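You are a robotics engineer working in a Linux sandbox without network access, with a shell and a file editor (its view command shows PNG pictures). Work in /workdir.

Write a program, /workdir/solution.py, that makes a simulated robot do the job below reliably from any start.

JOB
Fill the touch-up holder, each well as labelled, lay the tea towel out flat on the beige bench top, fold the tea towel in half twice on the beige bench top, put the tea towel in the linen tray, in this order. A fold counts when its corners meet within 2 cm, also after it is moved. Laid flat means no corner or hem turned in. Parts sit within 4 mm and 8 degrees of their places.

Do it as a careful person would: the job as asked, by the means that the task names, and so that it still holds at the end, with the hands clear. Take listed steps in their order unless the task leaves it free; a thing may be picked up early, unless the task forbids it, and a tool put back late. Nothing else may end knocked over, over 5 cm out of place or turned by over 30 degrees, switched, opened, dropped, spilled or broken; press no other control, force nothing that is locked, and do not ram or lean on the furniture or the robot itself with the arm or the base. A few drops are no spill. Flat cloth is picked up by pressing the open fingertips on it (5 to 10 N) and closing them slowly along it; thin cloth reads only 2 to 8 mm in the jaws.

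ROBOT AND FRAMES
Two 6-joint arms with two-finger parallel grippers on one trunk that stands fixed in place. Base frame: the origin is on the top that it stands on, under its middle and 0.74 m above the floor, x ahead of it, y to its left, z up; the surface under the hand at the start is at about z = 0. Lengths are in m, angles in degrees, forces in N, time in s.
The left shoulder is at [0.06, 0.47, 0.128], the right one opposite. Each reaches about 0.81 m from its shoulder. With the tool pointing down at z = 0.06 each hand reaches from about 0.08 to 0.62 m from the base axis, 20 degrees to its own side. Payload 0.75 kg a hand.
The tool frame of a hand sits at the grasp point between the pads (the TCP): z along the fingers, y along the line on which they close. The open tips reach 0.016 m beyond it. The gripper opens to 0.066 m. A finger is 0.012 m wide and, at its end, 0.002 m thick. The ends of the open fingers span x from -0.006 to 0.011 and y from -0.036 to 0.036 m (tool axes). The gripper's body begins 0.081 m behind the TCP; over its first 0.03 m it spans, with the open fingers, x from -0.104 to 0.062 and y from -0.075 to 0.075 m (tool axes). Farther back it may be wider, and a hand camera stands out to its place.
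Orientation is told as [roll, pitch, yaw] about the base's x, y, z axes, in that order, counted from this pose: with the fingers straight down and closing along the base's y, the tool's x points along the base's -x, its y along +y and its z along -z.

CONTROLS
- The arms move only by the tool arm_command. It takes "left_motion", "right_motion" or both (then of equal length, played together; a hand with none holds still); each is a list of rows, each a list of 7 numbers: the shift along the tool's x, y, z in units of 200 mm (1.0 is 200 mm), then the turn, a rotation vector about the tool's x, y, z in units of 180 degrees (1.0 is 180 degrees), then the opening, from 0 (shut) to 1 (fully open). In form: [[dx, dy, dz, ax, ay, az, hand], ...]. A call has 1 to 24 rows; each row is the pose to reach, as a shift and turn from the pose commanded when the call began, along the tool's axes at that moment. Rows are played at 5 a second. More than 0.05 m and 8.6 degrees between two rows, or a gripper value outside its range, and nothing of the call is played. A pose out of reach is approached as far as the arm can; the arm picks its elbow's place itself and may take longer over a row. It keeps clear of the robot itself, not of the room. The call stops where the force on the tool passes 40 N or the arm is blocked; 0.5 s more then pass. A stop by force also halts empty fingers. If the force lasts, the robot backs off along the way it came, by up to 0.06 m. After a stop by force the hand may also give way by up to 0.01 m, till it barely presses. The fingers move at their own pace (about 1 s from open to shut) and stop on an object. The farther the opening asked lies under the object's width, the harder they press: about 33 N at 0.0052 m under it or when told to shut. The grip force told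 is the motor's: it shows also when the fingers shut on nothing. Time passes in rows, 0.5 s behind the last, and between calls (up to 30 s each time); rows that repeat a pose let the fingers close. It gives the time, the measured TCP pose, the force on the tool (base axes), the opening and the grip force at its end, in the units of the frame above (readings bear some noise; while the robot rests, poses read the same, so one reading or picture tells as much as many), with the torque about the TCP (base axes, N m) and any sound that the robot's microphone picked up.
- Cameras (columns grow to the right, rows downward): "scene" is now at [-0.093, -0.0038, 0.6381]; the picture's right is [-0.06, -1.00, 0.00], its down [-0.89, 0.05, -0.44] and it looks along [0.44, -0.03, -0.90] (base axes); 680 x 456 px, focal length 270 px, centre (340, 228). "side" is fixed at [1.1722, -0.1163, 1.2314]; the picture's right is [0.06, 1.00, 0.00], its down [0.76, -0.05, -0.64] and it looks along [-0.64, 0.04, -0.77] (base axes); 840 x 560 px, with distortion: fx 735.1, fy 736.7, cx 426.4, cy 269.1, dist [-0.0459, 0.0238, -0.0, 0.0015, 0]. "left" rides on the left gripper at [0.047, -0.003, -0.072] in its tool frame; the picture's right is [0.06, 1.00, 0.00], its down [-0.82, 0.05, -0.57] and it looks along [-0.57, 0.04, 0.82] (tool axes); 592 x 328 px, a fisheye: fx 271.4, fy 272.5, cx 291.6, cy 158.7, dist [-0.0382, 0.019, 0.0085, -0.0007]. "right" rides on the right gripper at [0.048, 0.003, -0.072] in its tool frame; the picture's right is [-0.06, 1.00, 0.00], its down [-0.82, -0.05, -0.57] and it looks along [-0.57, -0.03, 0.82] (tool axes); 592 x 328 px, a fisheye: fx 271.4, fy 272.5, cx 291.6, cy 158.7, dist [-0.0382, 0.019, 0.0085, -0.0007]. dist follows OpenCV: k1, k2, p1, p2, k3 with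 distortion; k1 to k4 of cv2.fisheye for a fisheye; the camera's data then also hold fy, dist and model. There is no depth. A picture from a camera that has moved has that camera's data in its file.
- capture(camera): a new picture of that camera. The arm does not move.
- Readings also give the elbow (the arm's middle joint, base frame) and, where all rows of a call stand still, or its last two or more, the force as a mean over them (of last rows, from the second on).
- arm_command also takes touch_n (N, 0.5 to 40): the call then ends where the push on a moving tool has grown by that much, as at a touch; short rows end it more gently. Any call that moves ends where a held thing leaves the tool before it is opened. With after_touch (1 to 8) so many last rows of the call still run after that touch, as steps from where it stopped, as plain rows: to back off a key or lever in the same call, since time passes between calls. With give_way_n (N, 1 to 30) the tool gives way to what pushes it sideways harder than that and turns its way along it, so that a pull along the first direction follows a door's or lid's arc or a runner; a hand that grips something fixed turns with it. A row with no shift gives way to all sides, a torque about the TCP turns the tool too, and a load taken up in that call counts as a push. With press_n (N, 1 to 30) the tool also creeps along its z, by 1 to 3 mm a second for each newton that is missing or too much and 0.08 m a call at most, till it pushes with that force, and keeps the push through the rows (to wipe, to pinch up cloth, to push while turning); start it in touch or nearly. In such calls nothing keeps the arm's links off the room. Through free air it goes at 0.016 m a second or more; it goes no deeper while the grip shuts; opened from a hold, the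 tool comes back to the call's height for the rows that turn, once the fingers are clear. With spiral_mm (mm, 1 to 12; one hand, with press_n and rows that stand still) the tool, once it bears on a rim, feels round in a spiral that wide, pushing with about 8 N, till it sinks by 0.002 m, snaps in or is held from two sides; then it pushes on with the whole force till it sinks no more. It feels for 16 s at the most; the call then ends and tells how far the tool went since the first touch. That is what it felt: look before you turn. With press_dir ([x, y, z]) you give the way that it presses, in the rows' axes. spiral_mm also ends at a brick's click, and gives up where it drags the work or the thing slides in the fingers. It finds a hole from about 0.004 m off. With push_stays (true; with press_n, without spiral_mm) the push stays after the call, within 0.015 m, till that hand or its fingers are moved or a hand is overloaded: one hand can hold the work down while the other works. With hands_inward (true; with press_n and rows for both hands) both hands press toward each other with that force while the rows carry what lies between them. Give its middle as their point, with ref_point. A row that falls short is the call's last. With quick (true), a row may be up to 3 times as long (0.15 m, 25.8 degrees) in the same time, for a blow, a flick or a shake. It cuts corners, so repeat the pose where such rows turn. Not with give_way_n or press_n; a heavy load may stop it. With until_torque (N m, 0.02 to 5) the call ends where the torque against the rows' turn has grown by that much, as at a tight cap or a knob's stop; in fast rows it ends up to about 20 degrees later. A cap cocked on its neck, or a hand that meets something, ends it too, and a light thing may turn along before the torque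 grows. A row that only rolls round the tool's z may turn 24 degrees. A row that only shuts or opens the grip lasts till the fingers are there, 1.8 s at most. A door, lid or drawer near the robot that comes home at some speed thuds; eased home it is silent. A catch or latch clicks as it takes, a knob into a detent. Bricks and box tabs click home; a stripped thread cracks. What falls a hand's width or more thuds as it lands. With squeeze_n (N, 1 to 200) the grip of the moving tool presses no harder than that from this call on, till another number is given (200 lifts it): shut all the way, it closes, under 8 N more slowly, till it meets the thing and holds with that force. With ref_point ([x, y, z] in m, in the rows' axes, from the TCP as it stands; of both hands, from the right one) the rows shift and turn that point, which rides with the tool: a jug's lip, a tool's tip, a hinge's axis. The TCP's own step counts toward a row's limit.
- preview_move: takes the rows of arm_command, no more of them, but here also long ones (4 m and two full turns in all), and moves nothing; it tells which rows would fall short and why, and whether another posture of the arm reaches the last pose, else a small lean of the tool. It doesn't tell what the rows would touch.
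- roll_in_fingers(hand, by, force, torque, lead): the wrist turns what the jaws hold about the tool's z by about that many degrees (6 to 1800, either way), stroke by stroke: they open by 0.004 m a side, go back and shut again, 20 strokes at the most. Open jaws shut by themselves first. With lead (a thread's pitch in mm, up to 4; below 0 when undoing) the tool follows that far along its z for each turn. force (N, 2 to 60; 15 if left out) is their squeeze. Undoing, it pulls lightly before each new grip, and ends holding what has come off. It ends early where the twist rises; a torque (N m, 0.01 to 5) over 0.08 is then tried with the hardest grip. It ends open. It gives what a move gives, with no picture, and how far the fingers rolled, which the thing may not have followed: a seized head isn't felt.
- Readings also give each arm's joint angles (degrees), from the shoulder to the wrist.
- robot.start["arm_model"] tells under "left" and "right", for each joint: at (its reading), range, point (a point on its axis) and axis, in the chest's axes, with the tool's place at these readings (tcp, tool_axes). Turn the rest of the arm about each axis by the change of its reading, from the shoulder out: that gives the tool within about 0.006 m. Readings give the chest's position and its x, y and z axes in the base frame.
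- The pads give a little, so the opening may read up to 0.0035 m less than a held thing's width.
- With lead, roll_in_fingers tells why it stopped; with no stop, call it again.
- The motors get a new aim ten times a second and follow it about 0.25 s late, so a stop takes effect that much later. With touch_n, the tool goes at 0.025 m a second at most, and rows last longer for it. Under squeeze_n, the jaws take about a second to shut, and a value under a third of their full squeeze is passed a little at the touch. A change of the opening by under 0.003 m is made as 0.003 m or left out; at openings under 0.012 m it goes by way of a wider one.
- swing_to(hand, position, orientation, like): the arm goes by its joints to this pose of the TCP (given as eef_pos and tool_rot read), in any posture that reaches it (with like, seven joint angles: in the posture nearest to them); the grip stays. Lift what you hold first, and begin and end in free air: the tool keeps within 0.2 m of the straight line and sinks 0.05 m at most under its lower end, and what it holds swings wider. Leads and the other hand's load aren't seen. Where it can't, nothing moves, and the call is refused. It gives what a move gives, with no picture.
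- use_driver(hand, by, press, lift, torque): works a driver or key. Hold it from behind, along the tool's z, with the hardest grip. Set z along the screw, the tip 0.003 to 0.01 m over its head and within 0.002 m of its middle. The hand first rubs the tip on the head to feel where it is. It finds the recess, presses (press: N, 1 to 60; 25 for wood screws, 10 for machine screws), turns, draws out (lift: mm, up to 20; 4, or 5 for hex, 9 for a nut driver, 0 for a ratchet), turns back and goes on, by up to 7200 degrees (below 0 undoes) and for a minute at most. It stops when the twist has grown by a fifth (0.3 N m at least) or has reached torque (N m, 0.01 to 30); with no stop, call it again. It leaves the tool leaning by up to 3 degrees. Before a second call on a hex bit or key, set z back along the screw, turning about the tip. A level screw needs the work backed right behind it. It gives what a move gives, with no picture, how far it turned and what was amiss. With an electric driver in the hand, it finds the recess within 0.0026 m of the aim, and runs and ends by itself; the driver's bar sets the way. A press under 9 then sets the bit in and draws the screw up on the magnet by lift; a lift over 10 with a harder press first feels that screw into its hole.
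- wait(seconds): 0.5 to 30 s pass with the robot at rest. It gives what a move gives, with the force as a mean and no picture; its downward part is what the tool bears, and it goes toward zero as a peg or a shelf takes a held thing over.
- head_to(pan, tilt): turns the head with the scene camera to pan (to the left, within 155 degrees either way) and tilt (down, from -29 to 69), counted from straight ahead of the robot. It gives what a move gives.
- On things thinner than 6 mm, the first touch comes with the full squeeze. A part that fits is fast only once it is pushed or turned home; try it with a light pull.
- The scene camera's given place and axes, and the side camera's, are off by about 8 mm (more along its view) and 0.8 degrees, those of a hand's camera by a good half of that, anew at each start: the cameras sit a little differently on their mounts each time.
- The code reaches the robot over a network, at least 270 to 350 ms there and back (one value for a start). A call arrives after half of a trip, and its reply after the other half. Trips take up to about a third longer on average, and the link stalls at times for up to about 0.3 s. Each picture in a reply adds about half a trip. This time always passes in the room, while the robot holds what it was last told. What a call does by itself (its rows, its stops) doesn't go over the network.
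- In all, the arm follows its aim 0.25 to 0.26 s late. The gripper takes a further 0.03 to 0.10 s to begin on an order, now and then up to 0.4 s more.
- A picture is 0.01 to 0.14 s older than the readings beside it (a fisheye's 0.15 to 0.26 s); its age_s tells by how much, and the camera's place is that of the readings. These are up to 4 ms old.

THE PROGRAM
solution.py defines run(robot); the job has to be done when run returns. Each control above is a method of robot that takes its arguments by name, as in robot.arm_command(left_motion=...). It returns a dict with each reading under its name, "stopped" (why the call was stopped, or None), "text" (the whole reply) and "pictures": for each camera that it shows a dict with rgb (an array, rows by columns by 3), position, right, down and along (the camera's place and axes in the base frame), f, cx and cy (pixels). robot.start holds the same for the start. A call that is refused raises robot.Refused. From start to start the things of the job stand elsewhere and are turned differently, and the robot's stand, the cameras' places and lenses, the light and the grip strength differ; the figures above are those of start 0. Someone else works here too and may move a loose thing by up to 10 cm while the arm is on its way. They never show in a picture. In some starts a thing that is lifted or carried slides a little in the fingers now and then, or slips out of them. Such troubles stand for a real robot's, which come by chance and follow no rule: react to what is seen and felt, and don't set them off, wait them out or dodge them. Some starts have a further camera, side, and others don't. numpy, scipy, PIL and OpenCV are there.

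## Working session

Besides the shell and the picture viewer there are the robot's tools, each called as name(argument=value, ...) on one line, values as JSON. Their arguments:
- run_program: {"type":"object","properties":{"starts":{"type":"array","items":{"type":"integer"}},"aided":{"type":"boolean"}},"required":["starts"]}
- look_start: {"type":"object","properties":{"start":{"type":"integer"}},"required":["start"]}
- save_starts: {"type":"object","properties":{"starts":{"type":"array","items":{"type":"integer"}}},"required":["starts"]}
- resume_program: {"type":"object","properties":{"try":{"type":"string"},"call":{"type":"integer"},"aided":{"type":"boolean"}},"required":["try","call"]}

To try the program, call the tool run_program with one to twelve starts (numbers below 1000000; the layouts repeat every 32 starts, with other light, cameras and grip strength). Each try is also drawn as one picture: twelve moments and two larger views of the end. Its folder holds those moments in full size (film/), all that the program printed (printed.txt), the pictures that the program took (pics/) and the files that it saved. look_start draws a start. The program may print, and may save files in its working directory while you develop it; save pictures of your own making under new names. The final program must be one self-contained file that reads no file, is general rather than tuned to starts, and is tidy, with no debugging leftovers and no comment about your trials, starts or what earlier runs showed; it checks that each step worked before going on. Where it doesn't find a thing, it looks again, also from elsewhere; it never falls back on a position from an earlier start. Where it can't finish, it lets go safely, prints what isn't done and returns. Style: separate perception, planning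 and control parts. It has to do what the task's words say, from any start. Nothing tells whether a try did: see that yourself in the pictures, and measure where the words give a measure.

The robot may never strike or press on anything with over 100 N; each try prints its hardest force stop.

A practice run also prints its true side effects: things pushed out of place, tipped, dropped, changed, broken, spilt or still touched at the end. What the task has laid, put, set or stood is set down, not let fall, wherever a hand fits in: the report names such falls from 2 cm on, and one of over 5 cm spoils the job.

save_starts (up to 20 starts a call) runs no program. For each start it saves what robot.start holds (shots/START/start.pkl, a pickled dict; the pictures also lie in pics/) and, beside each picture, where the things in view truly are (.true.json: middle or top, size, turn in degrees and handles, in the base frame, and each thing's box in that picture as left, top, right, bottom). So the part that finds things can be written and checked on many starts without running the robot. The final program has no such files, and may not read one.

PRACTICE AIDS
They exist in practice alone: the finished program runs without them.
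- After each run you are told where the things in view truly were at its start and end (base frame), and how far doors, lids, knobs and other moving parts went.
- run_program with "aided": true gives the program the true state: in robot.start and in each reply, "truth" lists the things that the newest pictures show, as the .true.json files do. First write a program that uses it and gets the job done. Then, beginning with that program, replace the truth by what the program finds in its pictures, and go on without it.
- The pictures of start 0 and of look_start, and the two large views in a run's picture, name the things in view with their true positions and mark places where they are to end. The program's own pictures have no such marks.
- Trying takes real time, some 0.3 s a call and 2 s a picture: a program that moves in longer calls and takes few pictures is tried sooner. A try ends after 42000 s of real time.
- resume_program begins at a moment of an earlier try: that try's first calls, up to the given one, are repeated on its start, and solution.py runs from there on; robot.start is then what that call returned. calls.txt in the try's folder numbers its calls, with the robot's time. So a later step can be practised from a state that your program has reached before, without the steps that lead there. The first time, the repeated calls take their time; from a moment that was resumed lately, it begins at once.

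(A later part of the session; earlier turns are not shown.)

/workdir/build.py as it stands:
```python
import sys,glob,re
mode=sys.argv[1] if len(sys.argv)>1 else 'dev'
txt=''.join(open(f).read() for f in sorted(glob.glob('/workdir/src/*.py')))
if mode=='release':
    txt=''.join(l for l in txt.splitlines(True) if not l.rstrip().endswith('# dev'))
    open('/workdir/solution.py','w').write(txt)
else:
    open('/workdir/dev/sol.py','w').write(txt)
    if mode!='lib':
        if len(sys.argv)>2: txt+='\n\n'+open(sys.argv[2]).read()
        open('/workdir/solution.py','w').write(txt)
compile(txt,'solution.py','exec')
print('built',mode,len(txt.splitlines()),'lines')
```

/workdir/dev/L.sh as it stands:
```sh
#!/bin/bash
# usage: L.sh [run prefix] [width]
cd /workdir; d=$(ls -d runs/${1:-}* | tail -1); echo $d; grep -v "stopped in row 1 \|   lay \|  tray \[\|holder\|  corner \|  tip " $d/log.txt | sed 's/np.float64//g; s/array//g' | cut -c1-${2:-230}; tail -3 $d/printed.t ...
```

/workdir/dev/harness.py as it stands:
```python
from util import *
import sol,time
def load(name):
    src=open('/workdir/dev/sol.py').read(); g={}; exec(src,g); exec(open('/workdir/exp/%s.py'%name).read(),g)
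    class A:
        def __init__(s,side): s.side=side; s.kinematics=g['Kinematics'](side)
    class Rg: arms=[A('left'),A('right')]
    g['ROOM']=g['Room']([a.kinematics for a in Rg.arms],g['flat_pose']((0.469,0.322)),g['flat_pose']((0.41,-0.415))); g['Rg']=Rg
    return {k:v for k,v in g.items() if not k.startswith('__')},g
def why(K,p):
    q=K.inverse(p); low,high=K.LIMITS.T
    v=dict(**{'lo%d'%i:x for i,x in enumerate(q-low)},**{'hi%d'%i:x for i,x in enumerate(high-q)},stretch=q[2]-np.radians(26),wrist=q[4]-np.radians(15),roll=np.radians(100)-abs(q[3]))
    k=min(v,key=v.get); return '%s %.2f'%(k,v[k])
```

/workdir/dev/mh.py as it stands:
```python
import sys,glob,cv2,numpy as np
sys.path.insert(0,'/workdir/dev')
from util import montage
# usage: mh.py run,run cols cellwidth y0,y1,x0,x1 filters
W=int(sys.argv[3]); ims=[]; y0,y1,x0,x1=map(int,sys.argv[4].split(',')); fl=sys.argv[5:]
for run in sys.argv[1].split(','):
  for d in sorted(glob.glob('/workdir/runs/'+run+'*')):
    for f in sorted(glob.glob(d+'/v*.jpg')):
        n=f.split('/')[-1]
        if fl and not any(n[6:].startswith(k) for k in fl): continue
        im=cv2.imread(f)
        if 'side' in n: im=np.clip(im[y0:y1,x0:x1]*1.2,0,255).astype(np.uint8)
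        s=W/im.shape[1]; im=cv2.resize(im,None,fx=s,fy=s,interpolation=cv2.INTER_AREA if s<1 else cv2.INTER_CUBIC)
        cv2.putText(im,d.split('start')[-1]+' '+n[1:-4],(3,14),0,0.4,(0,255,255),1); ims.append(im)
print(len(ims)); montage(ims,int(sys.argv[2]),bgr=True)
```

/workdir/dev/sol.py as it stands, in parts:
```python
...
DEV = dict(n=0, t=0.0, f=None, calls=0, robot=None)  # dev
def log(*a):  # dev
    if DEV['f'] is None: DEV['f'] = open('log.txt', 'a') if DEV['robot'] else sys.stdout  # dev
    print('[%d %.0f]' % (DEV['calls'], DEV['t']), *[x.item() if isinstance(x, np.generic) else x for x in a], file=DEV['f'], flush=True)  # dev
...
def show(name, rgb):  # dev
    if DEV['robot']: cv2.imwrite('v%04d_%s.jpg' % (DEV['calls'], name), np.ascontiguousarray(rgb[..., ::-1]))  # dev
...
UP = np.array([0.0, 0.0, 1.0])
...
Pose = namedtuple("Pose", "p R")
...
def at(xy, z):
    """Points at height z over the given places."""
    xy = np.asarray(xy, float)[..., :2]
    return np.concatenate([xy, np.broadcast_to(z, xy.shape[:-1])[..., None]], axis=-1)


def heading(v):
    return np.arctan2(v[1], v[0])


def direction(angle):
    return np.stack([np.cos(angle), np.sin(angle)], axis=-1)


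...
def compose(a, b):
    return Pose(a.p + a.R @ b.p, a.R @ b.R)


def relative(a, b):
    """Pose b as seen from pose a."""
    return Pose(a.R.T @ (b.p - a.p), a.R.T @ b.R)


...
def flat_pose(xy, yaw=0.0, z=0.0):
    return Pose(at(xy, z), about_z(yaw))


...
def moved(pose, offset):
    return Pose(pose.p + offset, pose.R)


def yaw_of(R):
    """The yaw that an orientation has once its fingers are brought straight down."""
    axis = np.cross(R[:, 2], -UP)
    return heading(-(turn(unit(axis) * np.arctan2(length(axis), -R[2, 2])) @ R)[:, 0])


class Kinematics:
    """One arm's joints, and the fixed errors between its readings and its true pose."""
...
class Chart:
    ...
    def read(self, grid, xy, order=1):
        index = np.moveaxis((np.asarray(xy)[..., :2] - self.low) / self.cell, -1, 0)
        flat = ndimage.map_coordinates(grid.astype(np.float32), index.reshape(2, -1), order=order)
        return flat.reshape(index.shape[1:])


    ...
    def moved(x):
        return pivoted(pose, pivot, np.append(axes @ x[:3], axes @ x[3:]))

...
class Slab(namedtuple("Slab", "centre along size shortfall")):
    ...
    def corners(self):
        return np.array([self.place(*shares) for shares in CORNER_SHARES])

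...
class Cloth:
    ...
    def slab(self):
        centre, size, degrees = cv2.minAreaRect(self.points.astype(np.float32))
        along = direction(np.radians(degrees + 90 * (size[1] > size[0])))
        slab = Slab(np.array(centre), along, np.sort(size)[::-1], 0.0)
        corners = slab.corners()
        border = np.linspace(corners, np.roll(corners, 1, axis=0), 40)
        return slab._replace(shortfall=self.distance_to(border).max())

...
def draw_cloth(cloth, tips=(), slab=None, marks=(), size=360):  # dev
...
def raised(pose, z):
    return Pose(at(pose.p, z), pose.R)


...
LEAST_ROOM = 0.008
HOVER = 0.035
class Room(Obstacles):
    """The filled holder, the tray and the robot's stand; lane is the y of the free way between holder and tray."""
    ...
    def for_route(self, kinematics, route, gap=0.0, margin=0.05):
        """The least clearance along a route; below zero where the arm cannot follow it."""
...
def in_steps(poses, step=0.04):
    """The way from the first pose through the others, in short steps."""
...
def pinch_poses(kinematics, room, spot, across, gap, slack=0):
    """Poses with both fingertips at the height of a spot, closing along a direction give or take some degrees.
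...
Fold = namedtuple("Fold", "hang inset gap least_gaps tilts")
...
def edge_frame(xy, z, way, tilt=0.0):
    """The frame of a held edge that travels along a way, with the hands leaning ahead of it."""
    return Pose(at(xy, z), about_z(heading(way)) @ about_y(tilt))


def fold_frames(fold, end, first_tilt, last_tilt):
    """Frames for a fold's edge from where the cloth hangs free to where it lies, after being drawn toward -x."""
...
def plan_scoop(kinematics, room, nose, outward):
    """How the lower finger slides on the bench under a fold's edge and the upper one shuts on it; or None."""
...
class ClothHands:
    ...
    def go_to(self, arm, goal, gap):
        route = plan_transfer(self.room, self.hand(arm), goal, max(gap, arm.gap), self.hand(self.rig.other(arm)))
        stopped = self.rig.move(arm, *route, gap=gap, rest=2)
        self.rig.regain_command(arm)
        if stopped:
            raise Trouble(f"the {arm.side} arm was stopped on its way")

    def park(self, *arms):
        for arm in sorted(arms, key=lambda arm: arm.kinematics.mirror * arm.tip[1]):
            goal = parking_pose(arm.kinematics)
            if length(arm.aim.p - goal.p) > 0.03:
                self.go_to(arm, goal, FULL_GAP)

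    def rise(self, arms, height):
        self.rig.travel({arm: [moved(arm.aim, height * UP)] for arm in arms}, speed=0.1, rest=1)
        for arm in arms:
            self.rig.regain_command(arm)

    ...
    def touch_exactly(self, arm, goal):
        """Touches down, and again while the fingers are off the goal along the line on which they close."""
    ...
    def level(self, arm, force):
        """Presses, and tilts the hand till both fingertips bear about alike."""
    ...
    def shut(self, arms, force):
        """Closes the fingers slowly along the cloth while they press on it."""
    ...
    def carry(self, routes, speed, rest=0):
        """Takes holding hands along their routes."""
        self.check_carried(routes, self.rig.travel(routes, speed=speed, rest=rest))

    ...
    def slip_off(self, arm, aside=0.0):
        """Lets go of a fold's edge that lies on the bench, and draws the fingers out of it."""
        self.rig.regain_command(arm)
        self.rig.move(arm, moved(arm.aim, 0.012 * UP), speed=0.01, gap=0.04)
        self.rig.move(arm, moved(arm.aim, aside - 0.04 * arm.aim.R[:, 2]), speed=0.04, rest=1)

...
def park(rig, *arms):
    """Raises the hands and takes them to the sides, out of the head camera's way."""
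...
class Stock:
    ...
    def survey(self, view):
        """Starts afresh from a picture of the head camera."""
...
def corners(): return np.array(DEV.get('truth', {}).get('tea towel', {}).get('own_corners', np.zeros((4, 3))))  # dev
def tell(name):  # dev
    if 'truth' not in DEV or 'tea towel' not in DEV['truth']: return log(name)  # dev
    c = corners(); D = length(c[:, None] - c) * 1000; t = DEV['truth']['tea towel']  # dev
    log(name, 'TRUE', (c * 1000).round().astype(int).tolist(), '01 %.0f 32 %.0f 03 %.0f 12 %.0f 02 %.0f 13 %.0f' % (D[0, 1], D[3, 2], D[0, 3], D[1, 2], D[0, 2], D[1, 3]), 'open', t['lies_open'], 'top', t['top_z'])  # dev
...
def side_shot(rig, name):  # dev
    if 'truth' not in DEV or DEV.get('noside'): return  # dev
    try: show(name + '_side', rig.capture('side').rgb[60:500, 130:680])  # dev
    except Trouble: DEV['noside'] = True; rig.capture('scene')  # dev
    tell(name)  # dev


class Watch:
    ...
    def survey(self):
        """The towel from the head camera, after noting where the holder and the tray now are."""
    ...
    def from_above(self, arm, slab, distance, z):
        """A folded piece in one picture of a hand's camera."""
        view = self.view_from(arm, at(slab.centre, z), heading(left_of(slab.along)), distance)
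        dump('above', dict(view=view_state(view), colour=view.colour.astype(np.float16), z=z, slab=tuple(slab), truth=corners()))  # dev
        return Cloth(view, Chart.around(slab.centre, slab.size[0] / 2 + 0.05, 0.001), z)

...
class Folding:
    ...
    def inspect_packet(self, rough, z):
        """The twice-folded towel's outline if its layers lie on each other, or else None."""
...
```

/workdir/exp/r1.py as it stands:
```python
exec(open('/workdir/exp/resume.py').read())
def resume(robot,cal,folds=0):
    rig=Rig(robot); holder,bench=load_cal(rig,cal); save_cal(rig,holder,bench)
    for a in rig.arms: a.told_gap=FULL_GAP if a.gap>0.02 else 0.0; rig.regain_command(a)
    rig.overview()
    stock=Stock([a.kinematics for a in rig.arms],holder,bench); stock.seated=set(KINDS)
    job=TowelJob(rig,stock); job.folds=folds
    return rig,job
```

```bash
cd /workdir && cat > exp/var.py <<'E'
exec(open('/workdir/exp/r1.py').read())
import fcntl
def variant():
    with open('/workdir/tmp/queue.txt','r+') as f:
        fcntl.flock(f,fcntl.LOCK_EX); lines=f.read().splitlines(); f.seek(0); f.truncate(); f.write('\n'.join(lines[1:])+'\n')
    v=eval('dict(%s)'%(lines[0] if lines else '')); log('VARIANT',lines[:1]); return v
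E
cat > exp/g1.py <<'E'
exec(open('/workdir/exp/var.py').read())
def plan_one(k,room,fold,centre,along,end):
    lay=fold_frames(fold,end,*fold.tilts[0]); hanging=moved(lay[0],0.012*UP); best=None
    for cost,pose in pinch_poses(k,room,at(centre,0.001),along,fold.gap):
        for way in (along,-along):
            base=edge_frame(centre,0.001,way)
            lift=[raised(base,0.03),raised(base,hanging.p[2]),hanging]
            hold=relative(base,pose)
            route=[compose(f,hold) for f in [base]+in_steps([base]+lift+lay,0.08)]
            if room.for_route(k,route)>LEAST_ROOM: return pose,base,in_steps(lift[:2]),in_steps(lift[1:]),in_steps(lay)
def run(robot):
    rig,job=resume(robot,'/workdir/runs/073_start3/d0043_cal.pkl',1); V=variant(); DEV['lenient']=True
    hands,watch,arm=job.hands,job.watch,rig.right
    rough=watch.survey().slab()
    cloth=watch.from_above(arm,rough,0.28,0.005); slab=cloth.slab(); show('strip',draw_cloth(cloth,slab=slab,marks=corners())); tell('strip'); log(slab,'true y',corners()[:,1].mean())
    gap=V.get('gap',0.054); fold=Fold(0.224-gap/2,0,gap,None,[V.get('tilts',(30,30))])
    centre=slab.centre+V.get('off',(0,0)); along=direction(heading(slab.along)+np.radians(V.get('skew',0)))
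    pose,base,up,over,lay=plan_one(arm.kinematics,hands.room,fold,centre,along,np.array([0.27,hands.room.lane-0.07]))
    hands.go_to(arm,moved(pose,HOVER*UP),gap); hands.touch_exactly(arm,pose); hands.level(arm,V.get('press',7)); hands.shut([arm],V.get('press',7))
    base=Pose(at(arm.tip,0.001),base.R); hold=relative(base,arm.pose); log('SHUT',arm.gap,arm.tip); side_shot(rig,'pinched')
    hands.rise([arm],HOVER); side_shot(rig,'risen'); log(arm.gap)
    hands.carry({arm:[compose(f,hold) for f in up]},V.get('speed',0.1),rest=3); side_shot(rig,'hang')
    hands.carry({arm:[compose(f,hold) for f in over]},0.1,rest=3); side_shot(rig,'over')
    hands.lay({arm:[compose(f,hold) for f in lay]}); side_shot(rig,'down')
    hands.slip_off(arm); hands.park(arm); job.folds=2
    if V.get('stow'):
        job.STEPS=4
        try: job.run()
        except Trouble as t: print('END',t)
    else: job.folding.inspect_packet(watch.survey().slab(),0.0)
    side_shot(rig,'end')
E
python3 build.py lib && cat > dev/t60.py <<'E'
from harness import *
import sol
src=open('/workdir/exp/g1.py').read().split('\n',1)[1].split('def run')[0]; exec(src)
KL,KR=Kinematics('left'),Kinematics('right'); Ks=[KL,KR]
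for cx,cy in ((0.26,-0.07),(0.26,-0.02),(0.21,-0.07),(0.21,-0.12)):
    room=Room(Ks,flat_pose((cx+0.215,cy+0.34)),flat_pose((cx+0.15,cy-0.395))); lane=room.lane
    for tilts in ((30,30),(20,45),(30,45)):
        fold=Fold(0.197,0,0.054,None,[tilts]); end=np.array([0.27,lane-0.07])
        r=plan_one(KR,room,fold,np.array([0.275,lane]),np.array([0,1.]),end)
        print(cx,cy,tilts,r and np.degrees([yaw_of(r[0].R),np.arccos(-r[0].R[2,2])]).round(),[plan_scoop(KR,room,end+[d,0],np.array([-1.,0])) is not None for d in (-0.04,-0.03,-0.02,-0.01,0)])
E
cd dev && python3 t60.py && cd .. && python3 build.py dev exp/g1.py && echo "gap=0.054" > tmp/queue.txt
```

```text
built lib 2969 lines
0.26 -0.07 (30, 30) [-0.  0.] [True, True, True, True, True]
0.26 -0.07 (20, 45) [-0. 15.] [True, True, True, True, True]
0.26 -0.07 (30, 45) [-0.  0.] [True, True, True, True, True]
0.26 -0.02 (30, 30) [-0. 10.] [True, True, True, True, True]
0.26 -0.02 (20, 45) None [True, True, True, True, True]
0.26 -0.02 (30, 45) [-0. 10.] [True, True, True, True, True]
0.21 -0.07 (30, 30) [-0.  0.] [True, True, True, True, True]
0.21 -0.07 (20, 45) [-0. 15.] [True, True, True, True, True]
0.21 -0.07 (30, 45) [-0.  0.] [True, True, True, True, True]
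0.21 -0.12 (30, 30) [-0.  0.] [True, True, True, True, True]
0.21 -0.12 (20, 45) [-0.  0.] [True, True, True, True, True]
0.21 -0.12 (30, 45) [-0.  0.] [True, True, True, True, True]
built dev 3002 lines
```

resume_program(try="073_start3", call=391, aided=true)

```text
start 3: the program ran to its end; ended at 740 s after 44 calls; force stops 0; side effects: none; picture: runs/074_start3/film.png
truly, at the start (base frame, m): cleaner bottle middle [0.02, 0.119, 0.053], turned 103.0 degrees; swab tube middle [0.246, 0.178, 0.043], turned -152.0 degrees; cavity paint pot middle [0.138, 0.194, 0.03], turned 89.0 degrees; primer pot middle [0.128, 0.013, 0.03], turned 33.0 degrees; thinner bottle middle [0.149, 0.367, 0.04], turned -27.0 degrees; polish jar middle [0.267, 0.046, 0.028], turned 110.0 degrees; grease pot middle [0.061, 0.225, 0.028], turned 131.0 degrees; brush tube middle [0.097, 0.32, 0.043], turned -17.0 degrees; sanding paste pot middle [0.368, 0.143, 0.028], turned -160.0 degrees; tea towel middle [0.422, -0.061, 0.026], its own corners [[0.414, -0.081, 0.001], [0.311, -0.14, 0.027], [0.391, 0.006, 0.001], [0.54, -0.034, 0.001]], 20% lying open; beige bench top top [0.21, -0.07, 0.0], turned 90.0 degrees; tray top [0.36, -0.465, 0.004], turned 90.0 degrees; touch-up holder middle [0.425, 0.27, 0.016], turned 90.0 degrees
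truly, at the end (base frame, m): cleaner bottle middle [0.358, 0.211, 0.059], turned 108.0 degrees; swab tube middle [0.359, 0.27, 0.049], turned -129.0 degrees; cavity paint pot middle [0.36, 0.329, 0.036], turned 139.0 degrees; primer pot middle [0.42, 0.21, 0.036], turned 78.0 degrees; thinner bottle middle [0.421, 0.269, 0.046], turned -113.0 degrees; polish jar middle [0.421, 0.33, 0.034], turned 148.0 degrees; grease pot middle [0.48, 0.21, 0.034], turned -172.0 degrees; brush tube middle [0.48, 0.27, 0.049], turned 32.0 degrees; sanding paste pot middle [0.482, 0.33, 0.034], turned -132.0 degrees; tea towel middle [0.359, -0.176, 0.009], its own corners [[0.471, -0.119, 0.001], [0.484, -0.142, 0.001], [0.484, -0.15, 0.001], [0.443, -0.119, 0.003]], 26% lying open; beige bench top top [0.21, -0.07, 0.0], turned 90.0 degrees; tray top [0.36, -0.465, 0.004], turned 90.0 degrees; linen tray middle [0.36, -0.465, 0.015], turned 90.0 degrees; touch-up holder middle [0.425, 0.27, 0.016], turned 90.0 degrees; steel parts dish middle [0.07, 0.76, 0.191], turned 90.0 degrees
```

```bash
cd /workdir && dev/L.sh 074 200 && python3 dev/mh.py 074 4 340 100,420,80,440 ""
```

```text
runs/074_start3
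[3 671] VARIANT ['gap=0.054']
[6 676] strip TRUE [[347, -303, 3], [347, -308, 1], [338, 127, 1], [341, 129, 3]] 01 5 32 4 03 432 12 435 02 430 13 437 open 0.51 top 0.006
[6 676] Slab(centre=([ 0.2723, -0.0948]), along=([-0.0027,  1.    ]), size=([0.44  , 0.1516]), shortfall=0.0049654) true y -0.08875
[9 682]    touch right miss 0.3 [1.  0.3 1.1]
[15 691]    level right 0.67/1.45/11 0.08/-0.90/4 0.57/1.32/16 0.27/-0.93/4 0.47/1.18/11 0.37/0.31/8 at [ 0.2749 -0.0923  0.0018]
[16 696] SHUT 0.0031 [ 0.2751 -0.0912  0.0017]
[17 696] pinched TRUE [[337, -285, 3], [337, -290, 1], [298, 108, 1], [300, 107, 2]] 01 5 32 2 03 394 12 400 02 395 13 399 open 0.45 top 0.045
[20 699] risen TRUE [[338, -286, 3], [338, -291, 1], [292, 101, 1], [294, 99, 2]] 01 5 32 3 03 388 12 395 02 390 13 392 open 0.44 top 0.058
[20 699] 0.0031
[22 703] hang TRUE [[309, -100, 5], [289, -114, 1], [275, -71, 1], [296, -68, 10]] 01 25 32 23 03 35 12 45 02 45 13 47 open 0.09 top 0.242
[24 708] over TRUE [[592, -117, 19], [599, -136, 4], [593, -144, 2], [560, -136, 18]] 01 25 32 38 03 37 12 10 02 32 13 41 open 0.08 top 0.247
[37 725] down TRUE [[470, -119, 1], [483, -141, 1], [483, -149, 1], [441, -119, 3]] 01 26 32 52 03 29 12 8 02 33 13 47 open 0.26 top 0.047
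[43 738] packet TRUE [[471, -119, 1], [484, -142, 1], [484, -150, 1], [443, -119, 3]] 01 26 32 51 03 28 12 8 02 34 13 47 open 0.26 top 0.039
[43 738]   size [233. 156.] shortfall 18 turn -11.7 [ 0.36   -0.1811]
[44 738] end TRUE [[471, -119, 1], [484, -142, 1], [484, -150, 1], [443, -119, 3]] 01 26 32 51 03 28 12 8 02 34 13 47 open 0.26 top 0.039
8
```

View /workdir/tmp/a.png

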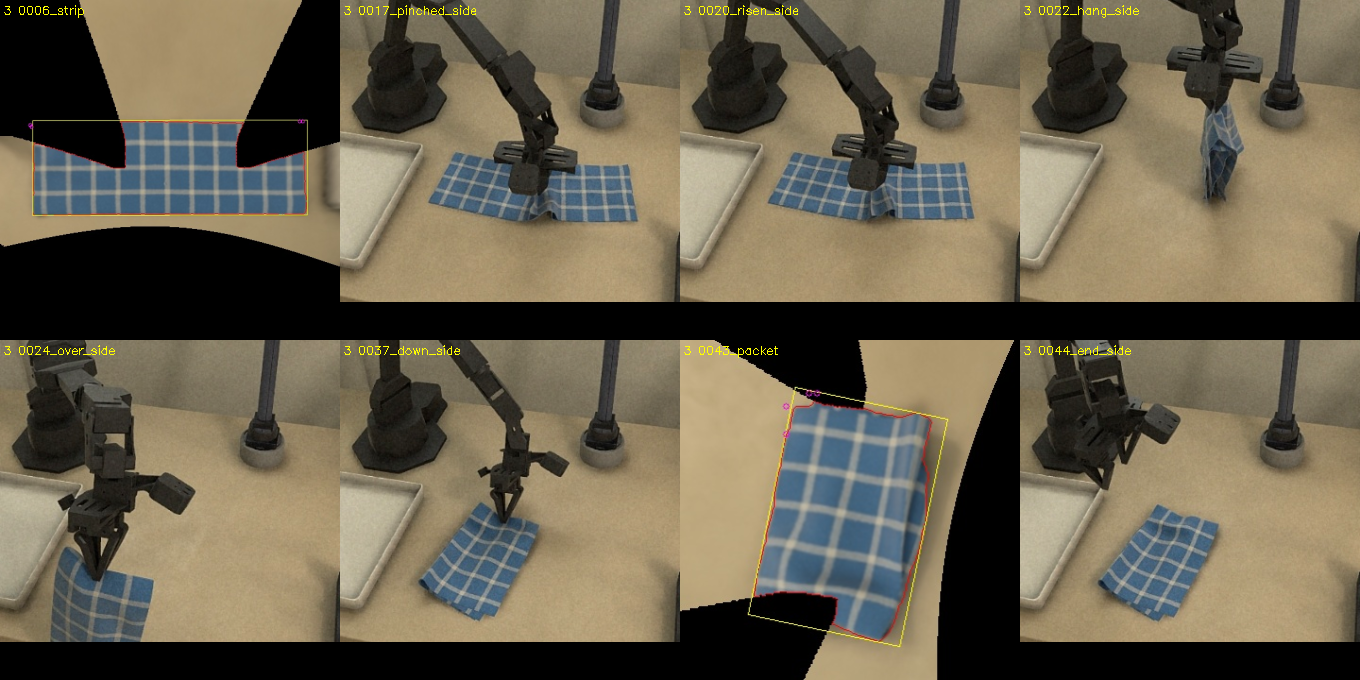

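```bash
cd /workdir && printf 'gap=0.066,press=10\ngap=0.066,press=5\ngap=0.064,press=8,off=(-0.025,0.004)\n' > tmp/queue.txt
```

```text
(no output)
```

resume_program(try="073_start3", call=391, aided=true)

```text
start 3: the program ran to its end; ended at 738 s after 43 calls; force stops 0; side effects: none; picture: runs/075_start3/film.png
truly, at the start (base frame, m): cleaner bottle middle [0.02, 0.119, 0.053], turned 103.0 degrees; swab tube middle [0.246, 0.178, 0.043], turned -152.0 degrees; cavity paint pot middle [0.138, 0.194, 0.03], turned 89.0 degrees; primer pot middle [0.128, 0.013, 0.03], turned 33.0 degrees; thinner bottle middle [0.149, 0.367, 0.04], turned -27.0 degrees; polish jar middle [0.267, 0.046, 0.028], turned 110.0 degrees; grease pot middle [0.061, 0.225, 0.028], turned 131.0 degrees; brush tube middle [0.097, 0.32, 0.043], turned -17.0 degrees; sanding paste pot middle [0.368, 0.143, 0.028], turned -160.0 degrees; tea towel middle [0.422, -0.061, 0.026], its own corners [[0.414, -0.081, 0.001], [0.311, -0.14, 0.027], [0.391, 0.006, 0.001], [0.54, -0.034, 0.001]], 20% lying open; beige bench top top [0.21, -0.07, 0.0], turned 90.0 degrees; tray top [0.36, -0.465, 0.004], turned 90.0 degrees; touch-up holder middle [0.425, 0.27, 0.016], turned 90.0 degrees
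truly, at the end (base frame, m): cleaner bottle middle [0.358, 0.211, 0.059], turned 108.0 degrees; swab tube middle [0.359, 0.27, 0.049], turned -129.0 degrees; cavity paint pot middle [0.36, 0.329, 0.036], turned 139.0 degrees; primer pot middle [0.42, 0.21, 0.036], turned 78.0 degrees; thinner bottle middle [0.421, 0.269, 0.046], turned -113.0 degrees; polish jar middle [0.421, 0.33, 0.034], turned 148.0 degrees; grease pot middle [0.48, 0.21, 0.034], turned -172.0 degrees; brush tube middle [0.48, 0.27, 0.049], turned 32.0 degrees; sanding paste pot middle [0.482, 0.33, 0.034], turned -132.0 degrees; tea towel middle [0.359, -0.172, 0.008], its own corners [[0.472, -0.115, 0.001], [0.481, -0.125, 0.001], [0.484, -0.144, 0.001], [0.451, -0.123, 0.001]], 26% lying open; beige bench top top [0.21, -0.07, 0.0], turned 90.0 degrees; tray top [0.36, -0.465, 0.004], turned 90.0 degrees; linen tray middle [0.36, -0.465, 0.015], turned 90.0 degrees; touch-up holder middle [0.425, 0.27, 0.016], turned 90.0 degrees; steel parts dish middle [0.07, 0.76, 0.191], turned 90.0 degrees
```

resume_program(try="073_start3", call=391, aided=true)

```text
start 3: the program ran to its end; ended at 740 s after 45 calls; force stops 0; side effects: none; picture: runs/076_start3/film.png
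truly, at the start (base frame, m): cleaner bottle middle [0.02, 0.119, 0.053], turned 103.0 degrees; swab tube middle [0.246, 0.178, 0.043], turned -152.0 degrees; cavity paint pot middle [0.138, 0.194, 0.03], turned 89.0 degrees; primer pot middle [0.128, 0.013, 0.03], turned 33.0 degrees; thinner bottle middle [0.149, 0.367, 0.04], turned -27.0 degrees; polish jar middle [0.267, 0.046, 0.028], turned 110.0 degrees; grease pot middle [0.061, 0.225, 0.028], turned 131.0 degrees; brush tube middle [0.097, 0.32, 0.043], turned -17.0 degrees; sanding paste pot middle [0.368, 0.143, 0.028], turned -160.0 degrees; tea towel middle [0.422, -0.061, 0.026], its own corners [[0.414, -0.081, 0.001], [0.311, -0.14, 0.027], [0.391, 0.006, 0.001], [0.54, -0.034, 0.001]], 20% lying open; beige bench top top [0.21, -0.07, 0.0], turned 90.0 degrees; tray top [0.36, -0.465, 0.004], turned 90.0 degrees; touch-up holder middle [0.425, 0.27, 0.016], turned 90.0 degrees
truly, at the end (base frame, m): cleaner bottle middle [0.358, 0.211, 0.059], turned 108.0 degrees; swab tube middle [0.359, 0.27, 0.049], turned -129.0 degrees; cavity paint pot middle [0.36, 0.329, 0.036], turned 139.0 degrees; primer pot middle [0.42, 0.21, 0.036], turned 78.0 degrees; thinner bottle middle [0.421, 0.269, 0.046], turned -113.0 degrees; polish jar middle [0.421, 0.33, 0.034], turned 148.0 degrees; grease pot middle [0.48, 0.21, 0.034], turned -172.0 degrees; brush tube middle [0.48, 0.27, 0.049], turned 32.0 degrees; sanding paste pot middle [0.482, 0.33, 0.034], turned -132.0 degrees; tea towel middle [0.359, -0.155, 0.005], its own corners [[0.451, -0.08, 0.001], [0.472, -0.102, 0.003], [0.437, -0.107, 0.007], [0.46, -0.084, 0.001]], 26% lying open; beige bench top top [0.21, -0.07, 0.0], turned 90.0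 degrees; tray top [0.36, -0.465, 0.004], turned 90.0 degrees; linen tray middle [0.36, -0.465, 0.015], turned 90.0 degrees; touch-up holder middle [0.425, 0.27, 0.016], turned 90.0 degrees; steel parts dish middle [0.07, 0.76, 0.191], turned 90.0 degrees
```

resume_program(try="073_start3", call=391, aided=true)

```text
start 3: the program ran to its end; ended at 735 s after 42 calls; force stops 0; side effects: none; picture: runs/077_start3/film.png
truly, at the start (base frame, m): cleaner bottle middle [0.02, 0.119, 0.053], turned 103.0 degrees; swab tube middle [0.246, 0.178, 0.043], turned -152.0 degrees; cavity paint pot middle [0.138, 0.194, 0.03], turned 89.0 degrees; primer pot middle [0.128, 0.013, 0.03], turned 33.0 degrees; thinner bottle middle [0.149, 0.367, 0.04], turned -27.0 degrees; polish jar middle [0.267, 0.046, 0.028], turned 110.0 degrees; grease pot middle [0.061, 0.225, 0.028], turned 131.0 degrees; brush tube middle [0.097, 0.32, 0.043], turned -17.0 degrees; sanding paste pot middle [0.368, 0.143, 0.028], turned -160.0 degrees; tea towel middle [0.422, -0.061, 0.026], its own corners [[0.414, -0.081, 0.001], [0.311, -0.14, 0.027], [0.391, 0.006, 0.001], [0.54, -0.034, 0.001]], 20% lying open; beige bench top top [0.21, -0.07, 0.0], turned 90.0 degrees; tray top [0.36, -0.465, 0.004], turned 90.0 degrees; touch-up holder middle [0.425, 0.27, 0.016], turned 90.0 degrees
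truly, at the end (base frame, m): cleaner bottle middle [0.358, 0.211, 0.059], turned 108.0 degrees; swab tube middle [0.359, 0.27, 0.049], turned -129.0 degrees; cavity paint pot middle [0.36, 0.329, 0.036], turned 139.0 degrees; primer pot middle [0.42, 0.21, 0.036], turned 78.0 degrees; thinner bottle middle [0.421, 0.269, 0.046], turned -113.0 degrees; polish jar middle [0.421, 0.33, 0.034], turned 148.0 degrees; grease pot middle [0.48, 0.21, 0.034], turned -172.0 degrees; brush tube middle [0.48, 0.27, 0.049], turned 32.0 degrees; sanding paste pot middle [0.482, 0.33, 0.034], turned -132.0 degrees; tea towel middle [0.362, -0.154, 0.004], its own corners [[0.478, -0.087, 0.001], [0.503, -0.138, 0.001], [0.466, -0.115, 0.002], [0.467, -0.118, 0.001]], 30% lying open; beige bench top top [0.21, -0.07, 0.0], turned 90.0 degrees; tray top [0.36, -0.465, 0.004], turned 90.0 degrees; linen tray middle [0.36, -0.465, 0.015], turned 90.0 degrees; touch-up holder middle [0.425, 0.27, 0.016], turned 90.0 degrees; steel parts dish middle [0.07, 0.76, 0.191], turned 90.0 degrees
```

```bash
cd /workdir; for r in 075 076 077; do grep -h "VARIANT\|SHUT\|pinched\|hang TRUE\|packet\|size" runs/${r}_*/log.txt | grep -v Slab | cut -c1-175; done; python3 dev/mh.py 075,076,077 4 340 100,420,80,440 pinched hang packet end
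```

```text
[3 671] VARIANT ['gap=0.066,press=10']
[15 695] SHUT 0.0031 [ 0.2751 -0.0892  0.0017]
[16 695] pinched TRUE [[340, -282, 3], [339, -287, 1], [301, 109, 1], [303, 107, 2]] 01 5 32 3 03 391 12 398 02 393 13 396 open 0.44 top 0.045
[21 702] hang TRUE [[311, -120, 2], [302, -121, 1], [273, -61, 1], [278, -58, 2]] 01 9 32 6 03 70 12 67 02 70 13 67 open 0.09 top 0.236
[42 737] packet TRUE [[472, -115, 1], [481, -125, 1], [484, -144, 1], [451, -123, 1]] 01 13 32 39 03 22 12 19 02 31 13 30 open 0.26 top 0.035
[42 737]   size [229. 158.] shortfall 19 turn -13.0 [ 0.3621 -0.1765]
[3 671] VARIANT ['gap=0.066,press=5']
[17 697] SHUT 0.0041 [ 0.2749 -0.0906  0.0019]
[18 697] pinched TRUE [[360, -260, 3], [353, -276, 1], [336, 113, 1], [339, 115, 3]] 01 18 32 4 03 376 12 389 02 374 13 391 open 0.44 top 0.024
[23 704] hang TRUE [[349, -84, 21], [332, -85, 1], [328, -58, 1], [334, -56, 3]] 01 26 32 7 03 37 12 27 02 39 13 29 open 0.07 top 0.224
[44 739] packet TRUE [[451, -80, 1], [472, -102, 3], [437, -107, 7], [460, -84, 1]] 01 30 32 33 03 10 12 36 02 31 13 22 open 0.26 top 0.026
[44 739]   size [228. 153.] shortfall 15 turn -0.5 [ 0.3602 -0.1615]
[3 671] VARIANT ['gap=0.064,press=8,off=(-0.025,0.004)']
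[14 692] SHUT 0.0037 [ 0.2493 -0.0858  0.002 ]
[15 692] pinched TRUE [[335, -283, 3], [336, -290, 1], [328, 106, 1], [330, 107, 3]] 01 7 32 3 03 390 12 396 02 389 13 397 open 0.45 top 0.035
[20 699] hang TRUE [[313, -104, 1], [294, -116, 1], [296, -73, 4], [298, -64, 3]] 01 22 32 9 03 43 12 43 02 35 13 52 open 0.08 top 0.223
[41 734] packet TRUE [[478, -87, 1], [503, -138, 1], [466, -115, 2], [467, -118, 1]] 01 57 32 3 03 33 12 44 02 30 13 41 open 0.3 top 0.023
[41 734]   size [241. 176.] shortfall 22 turn -14.0 [ 0.3695 -0.1587]
12
```

```bash
cd /workdir && ls && wc -l src/*.py && cat build.py && cat src/10_geometry.py
```

```text
build.py
dev
exp
pics
runs
shots
solution.py
src
start0
tmp
    33 src/00_head.py
   253 src/10_geometry.py
   228 src/20_see_base.py
   153 src/21_see_holder.py
   235 src/22_see_containers.py
   209 src/23_see_towel.py
   197 src/30_plan.py
   307 src/31_plan_towel.py
   194 src/40_control.py
   198 src/41_control_cloth.py
    91 src/50_setup.py
   329 src/51_fill.py
   542 src/52_towel.py
  2969 total
import sys,glob,re
mode=sys.argv[1] if len(sys.argv)>1 else 'dev'
txt=''.join(open(f).read() for f in sorted(glob.glob('/workdir/src/*.py')))
if mode=='release':
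    txt=''.join(l for l in txt.splitlines(True) if not l.rstrip().endswith('# dev'))
    open('/workdir/solution.py','w').write(txt)
else:
    open('/workdir/dev/sol.py','w').write(txt)
    if mode!='lib':
        if len(sys.argv)>2: txt+='\n\n'+open(sys.argv[2]).read()
        open('/workdir/solution.py','w').write(txt)
compile(txt,'solution.py','exec')
print('built',mode,len(txt.splitlines()),'lines')


# ======================================================================================
# Geometry: poses, the arms' kinematics and the cameras
# ======================================================================================

UP = np.array([0.0, 0.0, 1.0])
FINGERS_DOWN = np.diag([-1.0, 1.0, -1.0])
FULL_GAP = 0.066
TIP_LENGTH = 0.016
FINGERTIP = np.array([0.004, 0.0, TIP_LENGTH])

Pose = namedtuple("Pose", "p R")


def unit(v):
    v = np.asarray(v, float)
    return v / np.maximum(np.linalg.norm(v, axis=-1, keepdims=True), 1e-12)


def length(v):
    return np.linalg.norm(v, axis=-1)


def at(xy, z):
    """Points at height z over the given places."""
    xy = np.asarray(xy, float)[..., :2]
    return np.concatenate([xy, np.broadcast_to(z, xy.shape[:-1])[..., None]], axis=-1)


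def heading(v):
    return np.arctan2(v[1], v[0])


def direction(angle):
    return np.stack([np.cos(angle), np.sin(angle)], axis=-1)


def left_of(v):
    return np.stack([-v[..., 1], v[..., 0]], axis=-1)


def wrap(angle, period=2 * np.pi):
    return (angle + period / 2) % period - period / 2


def turn(vector):
    return Rotation.from_rotvec(vector).as_matrix()


def turn_between(a, b):
    """The rotation vector, in base axes, that takes orientation a to orientation b."""
    return Rotation.from_matrix(b @ a.T).as_rotvec()


def about_y(a):
    c, s = np.cos(a), np.sin(a)
    return np.array([[c, 0, s], [0, 1, 0], [-s, 0, c]])


def about_z(a):
    c, s = np.cos(a), np.sin(a)
    return np.array([[c, -s, 0], [s, c, 0], [0, 0, 1]])


def pointing_down(yaw, lean=0.0, lean_heading=None):
    """A tool orientation: fingers down, then leant so that they point toward lean_heading."""
    toward = yaw if lean_heading is None else lean_heading
    axis = np.array([np.sin(toward), -np.cos(toward), 0.0])
    return turn(axis * lean) @ about_z(yaw) @ FINGERS_DOWN


def blend(a, b, t):
    return Pose(a.p + t * (b.p - a.p), turn(t * turn_between(a.R, b.R)) @ a.R)


def compose(a, b):
    return Pose(a.p + a.R @ b.p, a.R @ b.R)


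def relative(a, b):
    """Pose b as seen from pose a."""
    return Pose(a.R.T @ (b.p - a.p), a.R.T @ b.R)


def nudged(pose, shift_and_turn):
    return Pose(pose.p + shift_and_turn[:3], turn(shift_and_turn[3:]) @ pose.R)


def pivoted(pose, pivot, shift_and_turn):
    """A pose turned about a pivot, and shifted."""
    R = turn(shift_and_turn[3:])
    return Pose(pivot + shift_and_turn[:3] + R @ (pose.p - pivot), R @ pose.R)


def flat_pose(xy, yaw=0.0, z=0.0):
    return Pose(at(xy, z), about_z(yaw))


def placed(pose, points):
    return pose.p + np.asarray(points) @ pose.R.T


def tip_of(pose):
    """The point between the fingertips."""
    return placed(pose, FINGERTIP)


def tool_at(tip, R):
    return Pose(np.asarray(tip, float) - R @ FINGERTIP, R)


def moved(pose, offset):
    return Pose(pose.p + offset, pose.R)


def yaw_of(R):
    """The yaw that an orientation has once its fingers are brought straight down."""
    axis = np.cross(R[:, 2], -UP)
    return heading(-(turn(unit(axis) * np.arctan2(length(axis), -R[2, 2])) @ R)[:, 0])


class Kinematics:
    """One arm's joints, and the fixed errors between its readings and its true pose."""

    UPPER_ARM = np.array([0.06, 0.0, 0.30])
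    FOREARM = 0.30
    HAND = 0.20
    LIMITS = np.radians([[-175, 175], [-104, 70], [2, 178], [-175, 175], [-105, 126], [-175, 175]])

    def __init__(self, side):
        self.mirror = 1.0 if side == "right" else -1.0
        self.shoulder = np.array([0.06, -0.47 * self.mirror, 0.128])
        self.joint_errors = np.zeros(6)

    def from_readings(self, degrees):
        m = self.mirror
        return np.radians(np.delete(degrees, 2)) * [m, 1, 1, m, 1, m]

    def links(self, q):
        """The elbow, the wrist and the tool pose."""
        waist = about_z(q[0])
        elbow = self.shoulder + waist @ about_y(q[1]) @ self.UPPER_ARM
        forearm = waist @ about_y(q[1] + q[2])
        wrist = elbow + self.FOREARM * forearm[:, 2]
        R = forearm @ about_z(q[3]) @ about_y(q[4]) @ about_z(q[5])
        return elbow, wrist, Pose(wrist + self.HAND * R[:, 2], R)

    def forward(self, q):
        return self.links(q)[2]

    def inverse(self, pose):
        """The elbow-up joints for a pose; a pose beyond reach gives the stretched arm."""
        d = pose.p - self.HAND * pose.R[:, 2] - self.shoulder
        upper, fore, span = length(self.UPPER_ARM), self.FOREARM, length(d)
        crank = np.arctan2(self.UPPER_ARM[0], self.UPPER_ARM[2])
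        inner = np.arccos(np.clip((upper ** 2 + span ** 2 - fore ** 2) / (2 * upper * span), -1, 1))
        bend = np.arccos(np.clip((span ** 2 - upper ** 2 - fore ** 2) / (2 * upper * fore), -1, 1))
        q = np.zeros(6)
        q[:3] = heading(d), np.arctan2(length(d[:2]), d[2]) - inner - crank, bend + crank
        w = (about_z(q[0]) @ about_y(q[1] + q[2])).T @ pose.R
        q[3:] = np.arctan2(w[1, 2], w[0, 2]), np.arccos(np.clip(w[2, 2], -1, 1)), np.arctan2(w[2, 1], -w[2, 0])
        return q

    def margin(self, pose):
        """How far the pose keeps the joints from their limits and from stretched postures."""
        q = self.inverse(pose)
        low, high = self.LIMITS.T
        stretched = q[2] - np.radians(26)
        straight_wrist = q[4] - np.radians(15)
        rolled = np.radians(100) - abs(q[3])
        return min((q - low).min(), (high - q).min(), stretched, straight_wrist, rolled)

    def shifted(self, pose, q, errors):
        a, b = self.forward(q), self.forward(q + errors)
        return Pose(pose.p + b.p - a.p, b.R @ a.R.T @ pose.R)

    def true_pose(self, read, q):
        return self.shifted(read, q, self.joint_errors)

    def read_pose(self, true):
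        """The reading that the arm shows when the tool truly is at this pose."""
        return self.shifted(true, self.inverse(true), -self.joint_errors)

    def azimuth(self, point):
        return heading(np.asarray(point)[:2] - self.shoulder[:2])


class View:
    """A picture with the lens and the pose of the camera that took it."""

    def __init__(self, picture):
        self.rgb = np.asarray(picture["rgb"])
        u, _, v = np.linalg.svd(np.array([picture["right"], picture["down"], picture["along"]], float).T)
        self.given = self.pose = Pose(np.array(picture["position"], float), u @ v)
        self.focal = np.array([picture["f"], picture.get("fy", picture["f"])], float)
        self.centre = np.array([picture["cx"], picture["cy"]], float)
        self.fisheye = np.array(picture["dist"], float) if picture.get("model") == "fisheye" else None
        self.blocked = np.zeros(self.rgb.shape[:2], np.uint8)
        if self.fisheye is not None:
            rows, cols = np.indices(self.blocked.shape)
            self.blocked[np.hypot(cols - self.centre[0], rows - self.centre[1]) > 0.48 * self.rgb.shape[1]] = 1

    def _bend(self, angle):
        return 1 + np.polyval(np.append(self.fisheye[::-1], 0.0), angle ** 2)

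    def pixels(self, local):
        if self.fisheye is None:
            return local[..., :2] / np.maximum(local[..., 2:], 1e-3) * self.focal + self.centre
        radius = np.maximum(length(local[..., :2]), 1e-9)
        angle = np.minimum(np.arctan2(radius, local[..., 2]), 1.5)
        return local[..., :2] * (angle * self._bend(angle) / radius)[..., None] * self.focal + self.centre

    def project(self, points):
        return self.pixels((np.asarray(points, float) - self.pose.p) @ self.pose.R)

    def local_rays(self, uv):
        m = (np.asarray(uv, float) - self.centre) / self.focal
        if self.fisheye is None:
            return unit(at(m, 1.0))
        angle = bent = np.maximum(length(m), 1e-9)
        for _ in range(8):
            angle = bent / self._bend(angle)
        return at(m * (np.sin(angle) / bent)[..., None], np.cos(angle))

    def rays(self, uv):
        return self.local_rays(uv) @ self.pose.R.T

    def on_level(self, uv, z):
        """Where the rays through these pixels meet the level plane at height z."""
        rays = self.rays(uv)
        return self.pose.p + rays * ((z - self.pose.p[2]) / np.minimum(rays[..., 2], -1e-3))[..., None]

    def sample(self, image, uv, outside=0.0):
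        """Values of an image of this view's size at pixel positions of any shape."""
        uv = np.asarray(uv, np.float32)
        flat = uv.reshape(-1, 2)
        grid = np.resize(flat, (len(flat) // 1024 + 1, 1024, 2))
        values = cv2.remap(image, grid, None, cv2.INTER_LINEAR, borderValue=(outside,) * 4)
        return values.reshape((-1,) + image.shape[2:])[:len(flat)].reshape(uv.shape[:-1] + image.shape[2:])

    def sees(self, uv):
        return self.sample(self.blocked.astype(np.float32), uv, outside=1.0) < 0.01

    def outline_of(self, points):
        """A mask of the convex body that these points span."""
        mask = np.zeros_like(self.blocked)
        points = np.asarray(points, float).reshape(-1, 3)
        points = points[(points - self.pose.p) @ self.pose.R[:, 2] > 0.005]
        if len(points) > 2:
            hull = cv2.convexHull(np.round(np.clip(self.project(points), -2000, 2000) * 8).astype(np.int32))
            cv2.fillConvexPoly(mask, hull, 1, shift=3)
        return mask
```

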